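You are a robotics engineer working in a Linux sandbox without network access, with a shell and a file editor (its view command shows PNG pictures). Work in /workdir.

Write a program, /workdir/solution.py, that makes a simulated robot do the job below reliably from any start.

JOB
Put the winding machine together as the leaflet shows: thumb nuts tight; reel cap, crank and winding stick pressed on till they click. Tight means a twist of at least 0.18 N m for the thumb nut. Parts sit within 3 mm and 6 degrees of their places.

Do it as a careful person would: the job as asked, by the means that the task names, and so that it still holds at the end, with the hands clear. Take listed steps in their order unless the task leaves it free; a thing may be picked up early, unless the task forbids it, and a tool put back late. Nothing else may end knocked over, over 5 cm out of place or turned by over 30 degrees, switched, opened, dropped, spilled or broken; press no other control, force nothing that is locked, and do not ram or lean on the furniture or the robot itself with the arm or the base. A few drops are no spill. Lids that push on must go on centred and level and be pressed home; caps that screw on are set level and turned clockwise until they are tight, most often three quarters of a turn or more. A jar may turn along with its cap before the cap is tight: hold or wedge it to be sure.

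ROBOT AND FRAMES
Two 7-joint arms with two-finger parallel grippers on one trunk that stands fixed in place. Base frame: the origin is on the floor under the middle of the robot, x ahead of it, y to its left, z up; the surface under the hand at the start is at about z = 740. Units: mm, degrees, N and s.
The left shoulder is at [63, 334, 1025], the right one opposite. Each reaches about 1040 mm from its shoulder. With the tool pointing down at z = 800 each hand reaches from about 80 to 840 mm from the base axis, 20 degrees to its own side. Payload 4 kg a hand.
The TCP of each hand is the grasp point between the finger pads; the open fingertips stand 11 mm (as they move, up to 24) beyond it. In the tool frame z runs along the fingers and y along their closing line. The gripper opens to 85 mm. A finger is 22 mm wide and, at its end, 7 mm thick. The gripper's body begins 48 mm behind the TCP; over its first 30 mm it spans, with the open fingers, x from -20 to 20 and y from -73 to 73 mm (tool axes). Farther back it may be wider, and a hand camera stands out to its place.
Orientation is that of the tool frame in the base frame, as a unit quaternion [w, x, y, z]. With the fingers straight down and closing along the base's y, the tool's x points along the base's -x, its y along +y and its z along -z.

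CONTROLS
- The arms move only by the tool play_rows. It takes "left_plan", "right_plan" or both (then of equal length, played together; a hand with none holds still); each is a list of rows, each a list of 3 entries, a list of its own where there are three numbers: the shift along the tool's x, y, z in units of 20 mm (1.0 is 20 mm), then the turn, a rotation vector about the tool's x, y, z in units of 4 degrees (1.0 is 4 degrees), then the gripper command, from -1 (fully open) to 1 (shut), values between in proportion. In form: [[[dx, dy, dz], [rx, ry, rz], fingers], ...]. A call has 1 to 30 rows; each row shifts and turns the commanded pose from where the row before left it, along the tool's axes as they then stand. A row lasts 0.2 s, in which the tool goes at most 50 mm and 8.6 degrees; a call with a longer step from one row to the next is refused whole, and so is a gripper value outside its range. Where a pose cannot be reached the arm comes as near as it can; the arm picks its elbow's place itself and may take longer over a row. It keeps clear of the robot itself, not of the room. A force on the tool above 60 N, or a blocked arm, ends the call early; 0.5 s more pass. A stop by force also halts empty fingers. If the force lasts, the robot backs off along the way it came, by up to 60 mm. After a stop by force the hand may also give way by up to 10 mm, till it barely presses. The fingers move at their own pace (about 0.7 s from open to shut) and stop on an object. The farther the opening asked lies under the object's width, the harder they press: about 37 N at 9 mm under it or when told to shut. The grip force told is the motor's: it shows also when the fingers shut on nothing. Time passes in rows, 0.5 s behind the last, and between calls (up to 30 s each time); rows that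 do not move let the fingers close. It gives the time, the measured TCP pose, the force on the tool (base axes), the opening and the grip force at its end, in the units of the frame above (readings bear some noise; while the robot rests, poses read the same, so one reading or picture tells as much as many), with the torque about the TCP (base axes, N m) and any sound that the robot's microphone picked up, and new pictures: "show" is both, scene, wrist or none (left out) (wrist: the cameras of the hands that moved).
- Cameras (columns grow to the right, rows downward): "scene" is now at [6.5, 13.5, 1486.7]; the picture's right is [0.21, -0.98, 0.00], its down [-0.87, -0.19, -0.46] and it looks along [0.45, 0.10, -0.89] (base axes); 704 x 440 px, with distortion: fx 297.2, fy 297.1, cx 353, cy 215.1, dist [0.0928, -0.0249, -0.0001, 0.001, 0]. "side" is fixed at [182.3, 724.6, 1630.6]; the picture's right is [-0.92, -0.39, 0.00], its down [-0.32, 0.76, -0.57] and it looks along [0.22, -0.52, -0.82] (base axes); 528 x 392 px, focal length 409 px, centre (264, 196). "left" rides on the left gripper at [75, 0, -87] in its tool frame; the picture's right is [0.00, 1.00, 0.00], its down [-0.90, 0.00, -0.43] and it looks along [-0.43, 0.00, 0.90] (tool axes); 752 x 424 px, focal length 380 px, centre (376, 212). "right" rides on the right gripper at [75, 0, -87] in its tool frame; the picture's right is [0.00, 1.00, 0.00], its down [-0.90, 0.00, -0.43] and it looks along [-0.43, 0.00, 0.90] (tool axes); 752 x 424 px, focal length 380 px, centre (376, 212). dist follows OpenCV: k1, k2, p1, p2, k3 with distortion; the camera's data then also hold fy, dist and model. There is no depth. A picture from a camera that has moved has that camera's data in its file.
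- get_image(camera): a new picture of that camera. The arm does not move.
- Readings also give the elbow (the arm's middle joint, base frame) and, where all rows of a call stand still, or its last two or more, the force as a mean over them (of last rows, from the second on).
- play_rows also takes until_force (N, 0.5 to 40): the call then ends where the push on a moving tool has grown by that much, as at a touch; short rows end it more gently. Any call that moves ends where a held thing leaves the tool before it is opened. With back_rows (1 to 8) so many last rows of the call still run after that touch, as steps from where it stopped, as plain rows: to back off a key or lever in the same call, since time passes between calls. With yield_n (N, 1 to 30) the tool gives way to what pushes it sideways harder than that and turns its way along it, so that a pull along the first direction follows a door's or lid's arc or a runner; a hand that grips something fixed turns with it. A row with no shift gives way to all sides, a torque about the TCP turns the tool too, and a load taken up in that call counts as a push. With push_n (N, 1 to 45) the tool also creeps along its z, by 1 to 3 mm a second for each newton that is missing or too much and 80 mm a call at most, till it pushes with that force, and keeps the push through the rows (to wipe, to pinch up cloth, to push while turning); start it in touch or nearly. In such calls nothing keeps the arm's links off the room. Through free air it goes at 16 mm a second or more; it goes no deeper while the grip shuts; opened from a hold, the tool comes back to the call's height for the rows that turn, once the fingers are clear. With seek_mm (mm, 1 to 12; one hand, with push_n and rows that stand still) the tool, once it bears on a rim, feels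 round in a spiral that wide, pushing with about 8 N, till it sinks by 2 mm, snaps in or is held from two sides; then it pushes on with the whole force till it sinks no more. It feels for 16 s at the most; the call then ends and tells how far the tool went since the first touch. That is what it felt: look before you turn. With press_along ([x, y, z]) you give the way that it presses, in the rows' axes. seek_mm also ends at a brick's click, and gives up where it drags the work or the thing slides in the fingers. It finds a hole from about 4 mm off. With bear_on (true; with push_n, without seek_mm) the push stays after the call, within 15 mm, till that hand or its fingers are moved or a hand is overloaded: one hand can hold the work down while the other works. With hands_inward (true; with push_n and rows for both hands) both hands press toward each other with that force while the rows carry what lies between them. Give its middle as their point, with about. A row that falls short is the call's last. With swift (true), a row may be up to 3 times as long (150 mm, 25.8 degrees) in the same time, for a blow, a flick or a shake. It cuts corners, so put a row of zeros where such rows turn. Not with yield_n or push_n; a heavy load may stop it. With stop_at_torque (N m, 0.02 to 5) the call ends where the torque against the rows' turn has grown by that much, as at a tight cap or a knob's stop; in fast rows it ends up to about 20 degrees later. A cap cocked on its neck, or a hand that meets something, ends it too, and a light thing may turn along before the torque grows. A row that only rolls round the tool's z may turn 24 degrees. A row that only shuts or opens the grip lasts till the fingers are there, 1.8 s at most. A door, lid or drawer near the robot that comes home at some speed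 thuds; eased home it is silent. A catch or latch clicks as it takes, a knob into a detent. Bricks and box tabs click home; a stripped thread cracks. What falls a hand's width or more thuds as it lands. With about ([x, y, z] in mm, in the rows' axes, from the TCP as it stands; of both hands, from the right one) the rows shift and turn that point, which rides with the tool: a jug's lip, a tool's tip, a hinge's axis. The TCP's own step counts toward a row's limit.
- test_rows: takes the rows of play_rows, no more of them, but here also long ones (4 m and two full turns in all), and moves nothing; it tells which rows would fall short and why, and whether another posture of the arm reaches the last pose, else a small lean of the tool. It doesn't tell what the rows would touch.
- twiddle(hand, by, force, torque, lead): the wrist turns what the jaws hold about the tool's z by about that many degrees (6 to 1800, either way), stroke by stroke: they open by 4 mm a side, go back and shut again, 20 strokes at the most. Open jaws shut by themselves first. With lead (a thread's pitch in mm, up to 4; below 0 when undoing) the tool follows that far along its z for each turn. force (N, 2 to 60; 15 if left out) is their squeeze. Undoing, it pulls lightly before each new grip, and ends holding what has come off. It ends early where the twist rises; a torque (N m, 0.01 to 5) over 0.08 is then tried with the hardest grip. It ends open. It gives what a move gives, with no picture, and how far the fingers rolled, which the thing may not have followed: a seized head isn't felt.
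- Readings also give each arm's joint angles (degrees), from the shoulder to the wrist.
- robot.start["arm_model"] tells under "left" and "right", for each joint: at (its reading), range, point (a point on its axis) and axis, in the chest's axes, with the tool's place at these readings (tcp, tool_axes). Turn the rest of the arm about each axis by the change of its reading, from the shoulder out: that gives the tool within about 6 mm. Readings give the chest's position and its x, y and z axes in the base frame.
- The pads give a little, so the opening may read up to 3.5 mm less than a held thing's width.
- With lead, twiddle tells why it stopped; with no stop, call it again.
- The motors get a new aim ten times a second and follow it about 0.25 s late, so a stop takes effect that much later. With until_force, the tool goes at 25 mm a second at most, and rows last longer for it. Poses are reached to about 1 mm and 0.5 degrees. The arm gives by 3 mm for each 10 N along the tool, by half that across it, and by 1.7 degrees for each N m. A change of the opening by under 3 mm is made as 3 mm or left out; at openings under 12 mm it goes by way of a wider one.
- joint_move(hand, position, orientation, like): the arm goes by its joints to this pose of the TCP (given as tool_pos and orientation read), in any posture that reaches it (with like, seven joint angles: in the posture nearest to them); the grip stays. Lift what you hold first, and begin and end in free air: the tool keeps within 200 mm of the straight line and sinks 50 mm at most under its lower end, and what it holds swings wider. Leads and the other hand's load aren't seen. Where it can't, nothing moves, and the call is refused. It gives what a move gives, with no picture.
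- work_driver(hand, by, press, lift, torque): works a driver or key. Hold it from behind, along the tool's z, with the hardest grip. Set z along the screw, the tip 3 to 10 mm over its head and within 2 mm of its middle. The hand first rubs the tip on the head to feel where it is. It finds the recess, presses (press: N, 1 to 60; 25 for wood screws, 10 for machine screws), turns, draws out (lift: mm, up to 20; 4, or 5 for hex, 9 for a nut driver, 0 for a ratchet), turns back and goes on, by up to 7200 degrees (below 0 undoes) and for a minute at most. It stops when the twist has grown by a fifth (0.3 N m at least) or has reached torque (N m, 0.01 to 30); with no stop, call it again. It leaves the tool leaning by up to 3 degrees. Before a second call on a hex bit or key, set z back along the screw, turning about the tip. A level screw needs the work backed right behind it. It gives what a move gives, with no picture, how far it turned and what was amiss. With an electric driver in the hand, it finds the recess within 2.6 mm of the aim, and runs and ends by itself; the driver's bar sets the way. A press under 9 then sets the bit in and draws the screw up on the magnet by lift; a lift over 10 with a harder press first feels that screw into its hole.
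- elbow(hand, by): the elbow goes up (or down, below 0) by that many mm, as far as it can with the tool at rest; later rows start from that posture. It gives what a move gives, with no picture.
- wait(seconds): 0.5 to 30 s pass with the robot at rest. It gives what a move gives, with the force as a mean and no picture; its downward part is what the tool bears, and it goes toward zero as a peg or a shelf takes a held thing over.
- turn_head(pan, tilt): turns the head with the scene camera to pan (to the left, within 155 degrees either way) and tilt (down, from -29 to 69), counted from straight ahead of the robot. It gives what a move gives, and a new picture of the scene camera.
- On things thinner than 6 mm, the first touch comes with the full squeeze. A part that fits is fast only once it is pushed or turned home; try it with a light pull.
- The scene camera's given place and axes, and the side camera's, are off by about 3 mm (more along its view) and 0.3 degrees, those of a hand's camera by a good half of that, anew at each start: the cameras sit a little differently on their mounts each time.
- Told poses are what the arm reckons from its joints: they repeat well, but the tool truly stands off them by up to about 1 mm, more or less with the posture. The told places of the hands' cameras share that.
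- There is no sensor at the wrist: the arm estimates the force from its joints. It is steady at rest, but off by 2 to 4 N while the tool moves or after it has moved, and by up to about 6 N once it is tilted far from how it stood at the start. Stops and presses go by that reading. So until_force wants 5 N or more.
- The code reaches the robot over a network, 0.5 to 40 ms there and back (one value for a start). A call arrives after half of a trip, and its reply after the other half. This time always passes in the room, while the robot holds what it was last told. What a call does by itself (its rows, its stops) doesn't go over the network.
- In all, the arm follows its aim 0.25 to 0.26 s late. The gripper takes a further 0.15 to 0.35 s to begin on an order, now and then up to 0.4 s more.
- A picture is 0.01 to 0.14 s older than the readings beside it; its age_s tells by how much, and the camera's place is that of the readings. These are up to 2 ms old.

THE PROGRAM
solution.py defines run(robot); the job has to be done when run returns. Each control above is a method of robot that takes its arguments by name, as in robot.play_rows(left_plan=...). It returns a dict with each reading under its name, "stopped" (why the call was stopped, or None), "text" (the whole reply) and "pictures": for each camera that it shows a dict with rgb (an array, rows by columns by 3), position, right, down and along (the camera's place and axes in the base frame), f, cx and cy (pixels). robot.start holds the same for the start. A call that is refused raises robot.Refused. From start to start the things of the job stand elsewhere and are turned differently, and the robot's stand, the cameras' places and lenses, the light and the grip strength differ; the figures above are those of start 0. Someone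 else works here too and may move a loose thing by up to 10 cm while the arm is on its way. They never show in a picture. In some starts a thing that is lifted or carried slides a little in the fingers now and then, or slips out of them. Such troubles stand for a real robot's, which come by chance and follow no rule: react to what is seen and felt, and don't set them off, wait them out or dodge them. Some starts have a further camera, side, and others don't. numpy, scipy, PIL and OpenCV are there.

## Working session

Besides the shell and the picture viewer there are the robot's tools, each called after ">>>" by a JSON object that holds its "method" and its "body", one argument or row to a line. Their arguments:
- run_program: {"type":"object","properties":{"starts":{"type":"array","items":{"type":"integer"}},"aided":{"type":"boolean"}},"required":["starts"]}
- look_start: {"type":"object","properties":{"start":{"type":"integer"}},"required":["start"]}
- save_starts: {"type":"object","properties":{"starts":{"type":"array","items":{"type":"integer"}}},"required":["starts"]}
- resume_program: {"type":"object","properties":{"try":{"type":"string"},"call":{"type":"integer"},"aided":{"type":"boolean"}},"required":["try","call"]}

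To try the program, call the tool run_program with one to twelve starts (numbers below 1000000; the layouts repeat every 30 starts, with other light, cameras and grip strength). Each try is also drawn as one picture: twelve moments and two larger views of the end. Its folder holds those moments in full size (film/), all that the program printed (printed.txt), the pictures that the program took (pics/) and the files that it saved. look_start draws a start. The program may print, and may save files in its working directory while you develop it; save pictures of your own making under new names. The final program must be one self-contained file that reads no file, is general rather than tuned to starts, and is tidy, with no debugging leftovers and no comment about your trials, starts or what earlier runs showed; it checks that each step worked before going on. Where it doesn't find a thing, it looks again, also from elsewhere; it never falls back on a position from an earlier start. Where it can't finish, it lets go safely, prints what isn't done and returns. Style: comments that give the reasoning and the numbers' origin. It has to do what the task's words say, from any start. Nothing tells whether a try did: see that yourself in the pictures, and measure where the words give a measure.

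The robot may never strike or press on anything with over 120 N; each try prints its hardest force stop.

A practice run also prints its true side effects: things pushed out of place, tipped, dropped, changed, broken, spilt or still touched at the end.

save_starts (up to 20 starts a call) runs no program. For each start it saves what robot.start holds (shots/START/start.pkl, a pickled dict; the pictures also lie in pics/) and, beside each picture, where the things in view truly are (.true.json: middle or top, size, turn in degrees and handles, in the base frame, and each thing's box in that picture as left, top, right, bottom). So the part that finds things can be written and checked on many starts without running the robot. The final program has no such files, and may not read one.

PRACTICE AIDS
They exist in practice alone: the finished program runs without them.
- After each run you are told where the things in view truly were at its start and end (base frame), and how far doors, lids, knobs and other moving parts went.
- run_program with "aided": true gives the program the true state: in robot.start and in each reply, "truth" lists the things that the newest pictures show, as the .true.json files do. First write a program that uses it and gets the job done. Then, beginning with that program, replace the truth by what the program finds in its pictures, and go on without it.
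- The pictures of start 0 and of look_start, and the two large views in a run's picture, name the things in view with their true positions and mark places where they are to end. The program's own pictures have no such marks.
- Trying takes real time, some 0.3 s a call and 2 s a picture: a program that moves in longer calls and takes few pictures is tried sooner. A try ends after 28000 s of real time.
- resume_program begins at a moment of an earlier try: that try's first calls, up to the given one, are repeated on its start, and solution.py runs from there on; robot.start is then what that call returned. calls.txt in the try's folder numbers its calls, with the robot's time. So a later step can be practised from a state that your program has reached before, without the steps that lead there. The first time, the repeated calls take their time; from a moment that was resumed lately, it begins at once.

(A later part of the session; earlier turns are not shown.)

```bash
cd /workdir; cat runs/010_start60/log.txt | cut -c1-260; cat runs/010_start60/printed.txt
```

```text
   3    keys play_rows {'left_mean force': '[-0.37, 0.15, -0.71]', 'right_mean force': '[0.28, -0.57, -0.16]'}
   4    keys get_image {'taken': ''}
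   5    keys play_rows {'left_mean force': '[0.64, 0.36, -1.13]', 'right_mean force': '[0.37, -0.48, -0.22]'}
   6    keys get_image {'taken': ''}
   7    keys play_rows {'left_mean force': '[-0.2, -0.69, -2.16]', 'right_mean force': '[0.42, -0.17, -0.19]'}
   8    keys get_image {'taken': ''}
   8 plate left [-0.2  0.2  0.2] [476.5  60.6 750. ] -90.04 0.75
   9    keys play_rows {'left_mean force': '[-0.39, -0.49, -1.2]', 'right_mean force': '[0.4, -0.19, -0.17]'}
  10    keys get_image {'taken': ''}
  11    keys play_rows {'left_mean force': '[0.27, 0.72, -0.19]', 'right_mean force': '[0.75, 0.49, -0.6]'}
  12    keys get_image {'taken': ''}
  13    keys play_rows {'left_mean force': '[0.22, 0.06, -2.55]', 'right_mean force': '[0.73, 0.32, -0.45]'}
  14    keys get_image {'taken': ''}
  15    keys play_rows {'left_mean force': '[-0.95, 0.11, -0.83]', 'right_mean force': '[0.56, 0.3, -0.77]'}
  16    keys get_image {'taken': ''}
  17    keys play_rows {'left_mean force': '[-0.32, 0.15, -1.82]', 'right_mean force': '[0.05, 0.13, -0.4]'}
  18    keys get_image {'taken': ''}
  18 tray left [436.7 353.4 745.4] 0.83
  19    keys play_rows {'left_mean force': '[-2.15, -0.07, -0.78]', 'right_mean force': '[-0.03, 0.74, -0.67]'}
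  20    keys play_rows {'left_mean force': '[-2.9, -0.7, -0.84]', 'right_mean force': '[0.99, -0.03, -1.36]'}
  21    keys get_image {'taken': ''}
  22    keys play_rows {'left_mean force': '[-2.17, -0.74, -1.68]', 'right_mean force': '[1.63, -0.67, 0.23]'}
  23    keys get_image {'taken': ''}
  24    keys play_rows {'left_mean force': '[-1.84, 0.13, -1.63]', 'right_mean force': '[-0.03, 1.26, -2.18]'}
  25    keys get_image {'taken': ''}
  25 plate right [-1.2  1.2 -1.9] [477.8  60.9 750. ] -89.91 0.85
  26    keys play_rows {'left_mean force': '[-0.77, 0.82, -1.3]', 'right_mean force': '[0.17, 0.23, -0.96]'}
  27    keys get_image {'taken': ''}
  28    keys play_rows {'left_mean force': '[-1.51, 0.28, -1.55]', 'right_mean force': '[0.77, -0.67, 0.17]'}
  29    keys get_image {'taken': ''}
  30    keys play_rows {'left_mean force': '[-1.82, 0.29, -2.13]', 'right_mean force': '[-0.27, -0.34, -0.44]'}
  31    keys get_image {'taken': ''}
  32    keys play_rows {'left_mean force': '[-1.0, -0.86, -1.25]', 'right_mean force': '[1.15, -0.9, 0.1]'}
  33    keys get_image {'taken': ''}
  34    keys play_rows {'left_mean force': '[1.16, -1.46, -0.75]', 'right_mean force': '[0.68, -0.21, -0.83]'}
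  35    keys get_image {'taken': ''}
  35 tray right [ 429.9 -256.4  745.4] 0.86
  35 found bridge bar [ 520. -254.  762.] 0 0.84
  35 found reel [508. 422. 758.] 0 0.69
  35 found drive wheel [ 431. -332.  769.] 0 0.66
  35 found idler wheel [ 430. -252.  752.] 0 0.74
  35 found stick [ 343. -183.  778.] 0 0.68
  35 found crank [ 304. -346.  754.] 89 0.65
  35 found spindle wheel [ 428. -181.  769.] 0 0.7
  35 found cap [428. 423. 753.] 0 0.74
  35 found disc [460. 273. 749.] 0 0.69
  35 found spring [401. 274. 753.] 0 0.71
  35 found disc [462. 333. 749.] 0 0.66
  35 found sleeve [526. 273. 755.] 0 0.66
  35 found thumb nut [341. 275. 752.] 0 0.64
  35 found roller [462. 528. 752.] 0 0.65
  35 found thumb nut [342. 335. 752.] 0 0.59
  35 found thumb nut [320. 388. 752.] 0 0.59
  35 found block [ 341. -294.  748.] 0 0.61
  35 found sleeve [ 527. -143.  747.] 104 0.52
  35 > spindle wheel right direct worth 15.9 tilt 0 hand [ 0.   0.  42.9] 0 t 56.5
  36    keys play_rows {'left_mean force': '[0.84, -1.03, -1.17]', 'right_mean force': '[0.63, 1.84, -1.48]'}
  37    keys get_image {'taken': ''}
  38    keys play_rows {'left_mean force': '[-0.67, -0.05, -0.76]', 'right_mean force': '[1.05, 2.66, -1.37]'}
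  39    keys get_image {'taken': ''}
  39  see 0.68 [(0.84), (0.72)] [-0.1  0.   0. ] [0. 0. 0.]
  40    keys play_rows {'left_mean force': '[-0.69, -0.06, -0.77]', 'right_mean force': '[0.95, 2.72, -1.05]'}
  41    keys play_rows {'left_mean force': '[-0.67, -0.06, -0.78]', 'right_mean force': '[1.26, 2.03, -1.13]'}
  42    keys play_rows {'left_mean force': '[-0.71, -0.37, -0.84]', 'right_mean force': '[0.93, 0.37, 0.13]'}
  43    keys play_rows {'left_mean force': '[-0.72, -0.39, -0.83]', 'right_mean force': '[0.91, 0.36, 0.31]'}
  43  grip 12.2 [0.9 0.3 0.4] [-0.3  0.  -0. ]
  44    keys get_image {'taken': ''}
  44   gripped 12.2 [-0.7 -0.  -0.3] [-0.  -0.2  0. ] 0.73
  45    keys play_rows {'left_mean force': '[-0.73, -0.33, -0.83]', 'right_mean force': '[1.37, 0.8, -1.01]'}
  46    keys play_rows {'left_mean force': '[-1.37, 0.83, -0.08]', 'right_mean force': '[0.33, -0.99, -1.24]'}
  47    keys get_image {'taken': ''}
  47   hover 12.2 [-1.  -0.1 -0.3] [ 0.  -0.5 -0. ] 0.82
  47    slides [0.82 0.42 0.48 0.41] [-0.9 -0.  -0.3]
  47  plate [ 0.3 -0.   0. ] 0.89
  48    keys play_rows {'left_mean force': '[-1.36, 0.85, -0.1]', 'right_mean force': '[0.43, -0.92, -1.43]'}
  49    keys play_rows {'left_mean force': '[-1.34, 0.83, -0.09]', 'right_mean force': '[0.01, -0.9, -2.05]'}
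  50    keys play_rows {'left_mean force': '[-1.32, 0.84, -0.1]', 'right_mean force': '[-0.06, -0.94, -2.09]'}
  51    keys play_rows {'left_mean force': '[-1.31, 0.88, -0.14]', 'right_mean force': '[-2.18, -1.34, 5.97]', 'stopped in row 13 (right hand)': 'the force on the tool changed by as much as was asked; the commanded pose now li'}
  51  down [ 0.4 -0.9  0.7] [ 0.7  1.2 -0.1] stopped in row 13 (right hand): the force on the tool changed by as much as was asked; the commanded pose now 
  52    keys play_rows {'left_mean force': '[-1.4, 1.3, -0.29]', 'right_mean force': '[0.86, 1.45, -0.32]'}
  53    keys play_rows {'left_mean force': '[-1.4, 1.32, -0.15]', 'right_mean force': '[1.01, 0.01, -0.1]'}
  54    keys get_image {'taken': ''}
  54  seen [ 0.1 -0.3 -1.1] 0.81 0.46
  54 > idler wheel right direct worth 14.2 tilt 0 hand [ 0.   0.  25.2] 0 t 112.1
  55    keys play_rows {'left_mean force': '[-0.42, -0.93, -1.24]', 'right_mean force': '[1.36, -0.26, -0.72]'}
  56    keys get_image {'taken': ''}
  57    keys play_rows {'left_mean force': '[0.17, -0.17, -2.17]', 'right_mean force': '[0.28, 1.02, -0.9]'}
  58    keys get_image {'taken': ''}
  58  see 0.65 [(0.64), (0.48)] [-0.2 -0.3  0. ] [0. 0. 0.]
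  59    keys play_rows {'left_mean force': '[0.17, -0.19, -2.2]', 'right_mean force': '[0.33, 1.05, -0.43]'}
  60    keys play_rows {'left_mean force': '[0.17, -0.21, -2.21]', 'right_mean force': '[0.09, 1.25, -1.1]'}
  61    keys play_rows {'left_mean force': '[0.16, -0.19, -2.22]', 'right_mean force': '[0.72, 1.54, -0.98]'}
  62    keys play_rows {'left_mean force': '[0.16, -0.19, -2.23]', 'right_mean force': '[1.17, 1.0, 0.57]'}
  63    keys play_rows {'left_mean force': '[0.18, -0.17, -2.23]', 'right_mean force': '[1.24, 1.01, 0.84]'}
  63  grip 38.1 [1.3 1.1 1. ] [-0.3  0.   0.5]
  64    keys get_image {'taken': ''}
  64   gripped 38.1 [-0.6 -0.1  1.3] [-0.1  0.5  0. ] 0.76
  65    keys play_rows {'left_mean force': '[0.22, -0.15, -2.22]', 'right_mean force': '[1.26, -0.39, -0.83]'}
  66    keys play_rows {'left_mean force': '[0.23, -0.04, -1.62]', 'right_mean force': '[0.09, 0.54, -0.7]'}
  67    keys get_image {'taken': ''}
  67   hover 38.1 [-0.9 -0.1  1.6] [-0.1  0.5  0. ] 0.78
  67    slides [0.77 0.78 0.42 0.3 ] [-0.7 -0.1  1.4]
  67  plate [0.1 0.  0.2] 0.91
  68    keys play_rows {'left_mean force': '[0.21, -0.02, -1.56]', 'right_mean force': '[0.63, 0.66, -0.5]'}
  69    keys play_rows {'left_mean force': '[0.2, -0.04, -1.52]', 'right_mean force': '[1.16, 0.71, 0.07]'}
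  70    keys play_rows {'left_mean force': '[0.18, 0.0, -1.49]', 'right_mean force': '[1.07, -0.15, -0.49]'}
  71    keys play_rows {'stopped in row 8 (right hand)': 'the force on the tool changed by as much as was asked; the commanded pose now li'}
  71  down [ 1.  -0.3 13.2] [ 1.   0.5 -0.5] stopped in row 8 (right hand): the force on the tool changed by as much as was asked; the commanded pose now l
  72    keys play_rows {'left_mean force': '[0.09, 0.94, -1.66]', 'right_mean force': '[0.19, -0.38, 4.44]', 'the right tool went since the first touch': '[-0.8, -0.5, -14.3]', 'stopped in row 3 (right hand)': 'it sank and bears again, or is held from two side
  72  seek [ 1.6 -1.1 -1.2] [ 2.3  1.6 -0.8] the right tool went since the first touch: [-0.8, -0.5, -14.3] | stopped in row 3 (right hand): it sank and bears again, or is held from two sides; the commanded pose is now t
  73    keys play_rows {'left_mean force': '[0.46, 1.22, -1.55]', 'right_mean force': '[2.35, 1.64, -1.0]'}
  74    keys play_rows {'left_mean force': '[0.48, 1.18, -1.51]', 'right_mean force': '[0.08, 1.54, 0.14]'}
  75    keys get_image {'taken': ''}
  75  seen [ 0.3 -0.7 -1.5] 0.81 0.77
  75 > drive wheel right direct worth 15.7 tilt 0 hand [ 0.   0.  42.9] 0 t 142.2
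  76    keys play_rows {'left_mean force': '[-0.91, 0.22, -1.17]', 'right_mean force': '[-0.1, -0.25, -0.77]'}
  77    keys get_image {'taken': ''}
  78    keys play_rows {'left_mean force': '[-1.56, -0.33, -1.09]', 'right_mean force': '[2.05, 1.16, -0.08]'}
  79    keys get_image {'taken': ''}
  79  see 0.64 [(0.59), (0.65)] [-0.2  0.2  0. ] [0. 0. 0.]
  80    keys play_rows {'left_mean force': '[-1.56, -0.31, -1.04]', 'right_mean force': '[2.11, 1.2, 0.2]'}
  81    keys play_rows {'left_mean force': '[-1.59, -0.31, -1.03]', 'right_mean force': '[2.1, 1.17, 0.2]'}
  82    keys play_rows {'left_mean force': '[-1.6, -0.34, -1.02]', 'right_mean force': '[0.9, 1.53, 0.01]'}
  83    keys play_rows {'left_mean force': '[-2.01, -0.34, -0.75]', 'right_mean force': '[0.74, -0.37, -0.23]'}
  84    keys play_rows {'left_mean force': '[-2.03, -0.33, -0.76]', 'right_mean force': '[0.8, -0.39, -0.19]'}
  84  grip 12.2 [ 0.9 -0.4 -0.2] [0.7 0.  0.5]
  85    keys get_image {'taken': ''}
  85   gripped 12.2 [-0.7 -0.1  0.6] [0.1 0.5 0. ] 0.78
  86    keys play_rows {'left_mean force': '[-2.11, -0.33, -0.77]', 'right_mean force': '[1.03, 0.5, -2.73]'}
  87    keys play_rows {'left_mean force': '[0.68, -0.61, -0.98]', 'right_mean force': '[1.02, 0.26, -1.15]'}
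  88    keys get_image {'taken': ''}
  88   hover 12.2 [-0.6 -0.1  0.6] [0.  0.5 0. ] 0.78
  88    slides [0.78 0.78 0.51 0.44] [-0.6 -0.1  0.5]
  88  plate [-0.1 -0.   0.2] 0.91
  89    keys play_rows {'left_mean force': '[1.03, -0.46, -1.03]', 'right_mean force': '[1.11, -0.23, 0.03]'}
  90    keys play_rows {'left_mean force': '[1.02, -0.46, -1.03]', 'right_mean force': '[1.21, -0.03, 0.06]'}
  91    keys play_rows {'left_mean force': '[1.02, -0.49, -1.02]', 'right_mean force': '[1.82, 0.02, 0.43]'}
  92    keys play_rows {'left_mean force': '[0.84, -0.83, -1.23]', 'right_mean force': '[-1.33, 0.0, 5.03]'}
  92  down [ 0.8 -0.1  0. ] [-1.3  0.1  4.9] 
  93    keys play_rows {'left_mean force': '[0.85, -0.81, -1.22]', 'right_mean force': '[0.27, 1.17, 0.86]'}
  94    keys play_rows {'left_mean force': '[0.9, -0.83, -1.27]', 'right_mean force': '[1.97, 0.58, -1.7]'}
  95    keys get_image {'taken': ''}
  95  seen [ 0.5  0.3 -1.8] 0.78 0.52
  95 > sleeve left direct worth 15.5 tilt 0 hand [ 0.   0.  27.8] 0 t 173.1
  96    keys play_rows {'left_mean force': '[1.01, -1.18, -1.02]', 'right_mean force': '[-0.42, -0.44, -0.77]'}
  97    keys play_rows {'left_mean force': '[-1.82, 0.12, -0.93]', 'right_mean force': '[0.58, 1.31, -1.83]'}
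  98    keys get_image {'taken': ''}
  99    keys play_rows {'left_mean force': '[-0.62, 1.15, 0.11]', 'right_mean force': '[-0.26, 1.13, -1.13]'}
 100    keys get_image {'taken': ''}
 100  see 0.62 [(0.74), (0.56)] [ 0.2 -0.2  0. ] [0. 0. 0.]
 101    keys play_rows {'left_mean force': '[-0.69, 1.23, 0.45]', 'right_mean force': '[-0.27, 1.11, -1.06]'}
 102    keys play_rows {'left_mean force': '[-0.71, 1.22, 0.41]', 'right_mean force': '[-0.26, 1.09, -1.06]'}
 103    keys play_rows {'left_mean force': '[-0.1, 1.38, -1.0]', 'right_mean force': '[-0.29, 1.11, -1.08]'}
 104    keys play_rows {'left_mean force': '[0.74, 1.05, 1.36]', 'right_mean force': '[-0.31, 1.15, -1.09]'}
 105    keys play_rows {'left_mean force': '[0.34, 1.1, 1.48]', 'right_mean force': '[-0.32, 1.14, -1.08]'}
 105  grip 17.9 [0.3 1.2 1.7] [-0.5  0.   0.4]
 106    keys get_image {'taken': ''}
 106   gripped 17.9 [-0.9 -0.   0.8] [ 0.  -2.1 -0. ] 0.64
 107    keys play_rows {'left_mean force': '[-0.74, 0.15, -1.97]', 'right_mean force': '[-0.32, 1.11, -1.06]'}
 108    keys play_rows {'left_mean force': '[0.29, -0.29, -1.28]', 'right_mean force': '[0.7, 1.3, -0.11]'}
 109    keys get_image {'taken': ''}
 109   hover 17.9 [-1.5 -0.2  1.9] [-0.  -1.8  0. ] 0.74
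 109    slides [0.65 0.74 0.46 0.47] [-1.5 -0.1  2.3]
 109  plate [-0.2  0.3  0.1] 0.77
 110    keys play_rows {'left_mean force': '[-0.51, -1.09, -1.49]', 'right_mean force': '[0.76, 0.85, 0.12]'}
 111    keys play_rows {'left_mean force': '[1.07, 1.22, -1.18]', 'right_mean force': '[0.74, 0.74, 0.13]'}
 112    keys play_rows {'left_mean force': '[0.19, 1.08, 1.23]', 'right_mean force': '[0.74, 0.73, 0.13]'}
 113    keys play_rows {'left_mean force': '[-1.06, 1.49, 3.42]', 'right_mean force': '[0.74, 0.67, 0.11]'}
 113  down [ 0.5 -0.5 -1.5] [-1.   1.5  3.4] 
 114    keys play_rows {'left_mean force': '[-0.95, 1.07, 0.51]', 'right_mean force': '[0.75, 0.68, 0.11]'}
 115    keys play_rows {'left_mean force': '[-0.4, 0.9, -0.67]', 'right_mean force': '[0.73, 0.73, 0.13]'}
 116    keys get_image {'taken': ''}
 116  seen [-0.1 -0.3 -2.5] 0.69 0.5
 117    keys play_rows {'left_mean force': '[-1.46, -0.59, -1.19]', 'right_mean force': '[0.89, 0.33, 0.43]'}
 118    keys play_rows {'left_mean force': '[-0.43, -1.85, -0.62]', 'right_mean force': '[0.75, 1.79, -1.29]'}
 119    keys get_image {'taken': ''}
 120    keys play_rows {'left_mean force': '[-0.09, -2.22, -1.82]', 'right_mean force': '[-0.69, 0.41, -0.63]'}
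 121    keys get_image {'taken': ''}
 122    keys play_rows {'left_mean force': '[0.08, -0.89, -1.6]', 'right_mean force': '[1.36, -1.14, -0.47]'}
 123    keys get_image {'taken': ''}
 124    keys play_rows {'left_mean force': '[0.03, -0.07, -0.6]', 'right_mean force': '[1.34, 0.22, -0.39]'}
 125    keys get_image {'taken': ''}
 126    keys play_rows {'left_mean force': '[0.77, 0.6, -0.03]', 'right_mean force': '[1.81, -0.02, -1.85]'}
 127    keys get_image {'taken': ''}
 127 found sleeve [ 545. -242.  751.] 84 0.47
 127 > sleeve right prepare worth 10.2 tilt 84 hand [-23.3   0.   12.5] 90 t 229.5
 128    keys play_rows {'left_mean force': '[1.37, 1.0, -0.05]', 'right_mean force': '[2.2, 0.63, -0.82]'}
 129    keys get_image {'taken': ''}
 130    keys play_rows {'left_mean force': '[0.45, -0.11, -1.28]', 'right_mean force': '[1.39, 0.92, -1.56]'}
 131    keys get_image {'taken': ''}
 131  see 0.2 [(0.12), (0.42)] [-1.1  1.2  0.5] [ 0.1  0.1 -1.1]
 132    keys play_rows {'left_mean force': '[0.28, 1.53, -2.29]', 'right_mean force': '[0.46, 0.18, -1.35]'}
 133    keys get_image {'taken': ''}
 134    keys play_rows {'left_mean force': '[-0.63, 0.18, -0.4]', 'right_mean force': '[1.72, -0.48, -0.55]'}
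 135    keys get_image {'taken': ''}
 136    keys play_rows {'left_mean force': '[-1.99, -0.75, -0.46]', 'right_mean force': '[-0.03, -0.24, -1.51]'}
 137    keys get_image {'taken': ''}
 138    keys play_rows {'left_mean force': '[-0.89, -0.68, -0.72]', 'right_mean force': '[0.98, 1.26, -0.63]'}
 139    keys get_image {'taken': ''}
 140    keys play_rows {'left_mean force': '[-1.14, -0.9, -0.98]', 'right_mean force': '[2.16, 0.96, -1.94]'}
 141    keys get_image {'taken': ''}
 141 found sleeve [ 494. -202.  754.] 91 0.48
 141 > sleeve left prepare worth 8.4 tilt 91 hand [-23.3   0.   25.1] 55 t 261.3
 142    keys play_rows {'left_mean force': '[-0.03, -0.2, -1.3]', 'right_mean force': '[-0.17, 0.23, 0.21]'}
 143    keys play_rows {'left_mean force': '[-1.4, 0.26, -0.35]', 'right_mean force': '[0.25, 0.4, -1.0]'}
 144    keys get_image {'taken': ''}
 145    keys play_rows {'left_mean force': '[-0.03, -0.12, 1.57]', 'right_mean force': '[0.72, 0.75, -0.75]'}
 146    keys get_image {'taken': ''}
 146  see 0.47 [(0.69), (0.42)] [-1.6  0.5 -0. ] [-0.   2.5 -0.1]
 147    keys play_rows {'left_mean force': '[-0.29, -0.74, -0.88]', 'right_mean force': '[0.71, 0.75, -0.72]'}
 148    keys play_rows {'left_mean force': '[0.17, -1.31, -0.92]', 'right_mean force': '[0.7, 0.75, -0.72]'}
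 149    keys play_rows {'left_mean force': '[0.19, -1.4, -0.99]', 'right_mean force': '[0.69, 0.75, -0.7]'}
 150    keys play_rows {'left_mean force': '[-0.72, -0.95, -0.23]', 'right_mean force': '[0.67, 0.73, -0.68]'}
 151    keys play_rows {'left_mean force': '[-2.32, -0.22, -0.72]', 'right_mean force': '[0.66, 0.73, -0.67]'}
 151  grip 0.0 [-2.8 -0.2 -0.9] [-0.5  0.  -0.4]
 152    keys play_rows {'left_mean force': '[-2.82, -0.22, -0.88]', 'right_mean force': '[0.66, 0.71, -0.68]'}
 153    keys play_rows {'left_mean force': '[0.8, 1.12, -1.62]', 'right_mean force': '[0.69, 0.68, -0.68]'}
 154    keys play_rows {'left_mean force': '[-0.74, 0.82, -0.56]', 'right_mean force': '[0.66, 0.0, -0.94]'}
 155    keys play_rows {'left_mean force': '[-1.24, 0.77, 0.11]', 'right_mean force': '[1.38, 0.9, -1.14]'}
 156    keys get_image {'taken': ''}
 157    keys play_rows {'left_mean force': '[-0.99, 0.08, -0.79]', 'right_mean force': '[1.03, 0.21, -1.13]'}
 158    keys get_image {'taken': ''}
 159    keys play_rows {'left_mean force': '[-1.09, -0.11, 0.03]', 'right_mean force': '[0.53, -0.4, -0.22]'}
 160    keys get_image {'taken': ''}
 161    keys play_rows {'left_mean force': '[-1.68, -0.93, -0.11]', 'right_mean force': '[0.93, 0.49, -0.78]'}
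 162    keys get_image {'taken': ''}
 163    keys play_rows {'left_mean force': '[-1.7, -0.94, 0.1]', 'right_mean force': '[0.26, -1.43, -1.49]'}
 164    keys get_image {'taken': ''}
 164 found sleeve [ 496. -231.  756.] 87 0.5
 164 > sleeve left prepare worth 11.4 tilt 87 hand [19.8  0.  30. ] 55 t 315.4
 165    keys play_rows {'left_mean force': '[-0.36, -2.06, -0.31]', 'right_mean force': '[1.02, 0.84, 0.1]'}
 166    keys play_rows {'left_mean force': '[-0.68, 0.98, -0.38]', 'right_mean force': '[0.92, 0.3, -0.34]'}
 167    keys get_image {'taken': ''}
 168    keys play_rows {'left_mean force': '[-0.28, -0.66, -0.95]', 'right_mean force': '[0.67, -0.11, -0.24]'}
 169    keys get_image {'taken': ''}
 169  see 0.48 [(0.37), (0.7)] [-1.3  0.5  0.8] [ 0.  -4.7  0.4]
 169 > sleeve left prepare worth 10.3 tilt 82 hand [19.8  0.  30. ] 55 t 338.0
 170    keys play_rows {'left_mean force': '[-2.11, 1.46, -0.85]', 'right_mean force': '[1.01, 1.01, 0.06]'}
 171    keys get_image {'taken': ''}
 172    keys play_rows {'left_mean force': '[-0.43, -1.58, -1.16]', 'right_mean force': '[0.33, 1.22, 0.34]'}
 173    keys get_image {'taken': ''}
 173  see 0.5 [(0.7), (0.41)] [-0.9  0.7 -2.6] [-0.2 11.1  0.1]
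 173 > sleeve left prepare worth 12.2 tilt 93 hand [17.5 -0.  32.3] 35 t 346.7
 174    keys play_rows {'left_mean force': '[0.82, -1.16, -1.37]', 'right_mean force': '[0.1, 1.52, -0.22]'}
 175    keys get_image {'taken': ''}
 176    keys play_rows {'left_mean force': '[0.72, -0.15, -1.12]', 'right_mean force': '[0.37, 1.33, -0.53]'}
 177    keys get_image {'taken': ''}
 177  see 0.43 [(0.66), (0.31)] [-0.2 -0.1  0.1] [-0.   0.2  0. ]
 178    keys play_rows {'left_mean force': '[-1.32, -0.97, -0.81]', 'right_mean force': '[-0.49, 1.07, -0.51]'}
 179    keys play_rows {'left_mean force': '[-0.94, -0.42, 0.47]', 'right_mean force': '[1.41, 0.57, -0.16]'}
 180    keys get_image {'taken': ''}
 181    keys play_rows {'left_mean force': '[-0.65, -1.21, -1.39]', 'right_mean force': '[0.97, -0.19, -0.71]'}
 182    keys get_image {'taken': ''}
 183    keys play_rows {'left_mean force': '[-0.12, -1.61, -1.36]', 'right_mean force': '[1.14, 1.2, 0.28]'}
 184    keys get_image {'taken': ''}
 185    keys play_rows {'left_mean force': '[0.44, -1.06, -1.18]', 'right_mean force': '[0.92, -1.32, -0.51]'}
 186    keys get_image {'taken': ''}
 187    keys play_rows {'left_mean force': '[0.87, -0.52, -0.13]', 'right_mean force': '[0.51, 0.5, -0.05]'}
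 188    keys get_image {'taken': ''}
 188 found sleeve [ 494. -178.  754.] 87 0.49
 188 > sleeve left prepare worth 11.4 tilt 87 hand [-19.8   0.   30. ] 55 t 370.9
 189    keys play_rows {'left_mean force': '[0.94, 0.66, -0.7]', 'right_mean force': '[0.46, 0.25, 0.51]'}
 190    keys play_rows {'left_mean force': '[0.13, -1.4, 0.43]', 'right_mean force': '[-0.96, -0.33, 0.94]'}
 191    keys get_image {'taken': ''}
 192    keys play_rows {'left_mean force': '[0.78, -0.74, -1.66]', 'right_mean force': '[-1.28, 0.49, 0.64]'}
 193    keys get_image {'taken': ''}
 193  see 0.25 [(0.16), (0.4)] [-0.1 -1.1 -0.3] [ 0.1  0.6 -3.6]
 194    keys play_rows {'left_mean force': '[-0.17, 1.09, -1.5]', 'right_mean force': '[-0.73, 1.57, 0.96]'}
 195    keys play_rows {'left_mean force': '[-0.29, 1.57, -0.76]', 'right_mean force': '[-0.17, 1.6, 0.01]'}
 196    keys get_image {'taken': ''}
 197    keys play_rows {'left_mean force': '[0.15, -0.39, -1.06]', 'right_mean force': '[-0.97, -0.4, -1.41]'}
 198    keys get_image {'taken': ''}
 199    keys play_rows {'left_mean force': '[0.14, 0.62, -1.21]', 'right_mean force': '[0.64, -0.2, 0.59]'}
 200    keys get_image {'taken': ''}
 201    keys play_rows {'left_mean force': '[0.56, -0.2, -1.78]', 'right_mean force': '[0.11, -0.64, -0.38]'}
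 202    keys get_image {'taken': ''}
 203    keys play_rows {'left_mean force': '[-0.66, 0.06, -1.03]', 'right_mean force': '[0.6, 0.0, -1.16]'}
 204    keys get_image {'taken': ''}
 204 found sleeve [ 497. -309.  760.] 88 0.5
 204 > sleeve left prepare worth 13.2 tilt 88 hand [13.9  0.  32.4] 35 t 407.5
 205    keys play_rows {'left_mean force': '[-0.41, 0.07, -1.71]', 'right_mean force': '[1.3, 1.06, -0.39]'}
 206    keys play_rows {'left hand out of reach, approached as far as the arm can': 'row 17 (row 17: the arm would meet the other arm; short by 4.0 mm and 0.0 degree'}
 206 travel stopped the arm fell short [ 429. -243.  885.] [ 429. -283.  875.]
 207    keys play_rows {'left_mean force': '[-0.75, -0.81, -1.05]', 'right_mean force': '[1.08, 0.55, -1.61]'}
 208    keys play_rows {'left_mean force': '[0.47, -1.83, -1.09]', 'right_mean force': '[1.46, -0.94, -0.6]'}
 209    keys get_image {'taken': ''}
 210    keys play_rows {'left_mean force': '[0.61, -0.25, -0.67]', 'right_mean force': '[1.65, -0.57, 0.17]'}
 211    keys get_image {'taken': ''}
 212    keys play_rows {'left_mean force': '[-1.21, -0.15, -1.23]', 'right_mean force': '[-0.33, -0.96, -0.08]'}
 213    keys get_image {'taken': ''}
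 214    keys play_rows {'left_mean force': '[-2.29, 0.14, -2.03]', 'right_mean force': '[0.39, 0.29, -0.66]'}
 215    keys get_image {'taken': ''}
 216    keys play_rows {'left_mean force': '[-1.66, 0.2, -1.35]', 'right_mean force': '[1.8, -0.87, 0.18]'}
 217    keys get_image {'taken': ''}
 217 found sleeve [ 306. -147.  752.] 94 0.51
 217 > sleeve right prepare worth 13.4 tilt 94 hand [-23.3   0.   12.5] 90 t 439.9
 218    keys play_rows {'left_mean force': '[-1.01, -0.95, -0.52]', 'right_mean force': '[0.89, 1.09, -0.61]'}
 219    keys get_image {'taken': ''}
 220    keys play_rows {'left_mean force': '[0.01, -0.72, -0.31]', 'right_mean force': '[2.79, -0.27, -1.22]'}
 221    keys get_image {'taken': ''}
 221  see 0.45 [(0.58), (0.37)] [-3.6 -0.2 -0.3] [ 0.1 -0.  -0.1]
 222    keys play_rows {'left_mean force': '[0.28, 0.03, -0.58]', 'right_mean force': '[1.15, -1.12, 0.15]'}
 223    keys get_image {'taken': ''}
 224    keys play_rows {'left_mean force': '[-0.3, -0.53, -1.96]', 'right_mean force': '[1.15, -1.24, -0.54]'}
 225    keys get_image {'taken': ''}
 226    keys play_rows {'left_mean force': '[0.16, 0.02, -1.02]', 'right_mean force': '[0.06, 0.07, -0.02]'}
 227    keys get_image {'taken': ''}
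 228    keys play_rows {'left_mean force': '[0.41, -0.48, -1.38]', 'right_mean force': '[-0.21, -0.35, 0.8]'}
 229    keys get_image {'taken': ''}
 230    keys play_rows {'left_mean force': '[0.03, -0.32, -1.41]', 'right_mean force': '[2.67, -0.96, -0.36]'}
 231    keys get_image {'taken': ''}
 231 found sleeve [ 523. -142.  754.] 98 0.49
 231 > sleeve right prepare worth 13.2 tilt 98 hand [-24.3  -0.    9.1] 105 t 466.0
 232    keys play_rows {'left_mean force': '[0.58, 0.48, -0.79]', 'right_mean force': '[-0.32, 0.33, -0.62]'}
 233    keys get_image {'taken': ''}
 234    keys play_rows {'left_mean force': '[0.18, -0.18, -1.45]', 'right_mean force': '[2.41, -0.31, -1.53]'}
 235    keys get_image {'taken': ''}
 235  see 0.38 [(0.54), (0.31)] [-0.2 -1.3 -1.8] [ 2.5 -0.2 -1.5]
 236    keys play_rows {'left_mean force': '[0.63, 0.78, -1.21]', 'right_mean force': '[0.61, 1.28, -0.27]'}
 237    keys play_rows {'left_mean force': '[0.5, 0.75, -1.27]', 'right_mean force': '[1.63, 2.13, -0.48]'}
 237 END 4 489.6
Trying again: there is no room to take hold of the sleeve.
Trying again: the sleeve is not where it was seen.
Trying again: the fingers did not close properly on the sleeve.
Trying again: the sleeve lies a little otherwise than it was seen.
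Trying again: the sleeve lies a little otherwise than it was seen.
Trying again: the sleeve is not where it was seen.
Trying again: the sleeve is not where it was seen.
Trying again: the left arm was stopped on its way (the arm fell short).
Trying again: the sleeve is not where it was seen.
Trying again: the sleeve is not where it was seen.
Stopped: the sleeve could not be fitted. Not done: sleeve on the right stud pin; bridge bar over the studs; thumb nut on the left stud pin; thumb nut on the right stud pin; disc on the tension pin; disc on the tension pin; spring on the tension pin; thumb nut on the tension pin; roller on the roller pin; reel on the reel pin; cap on the reel pin; crank on the drive pin; stick on the spindle pin.
END 4 489.6 wall 986
```

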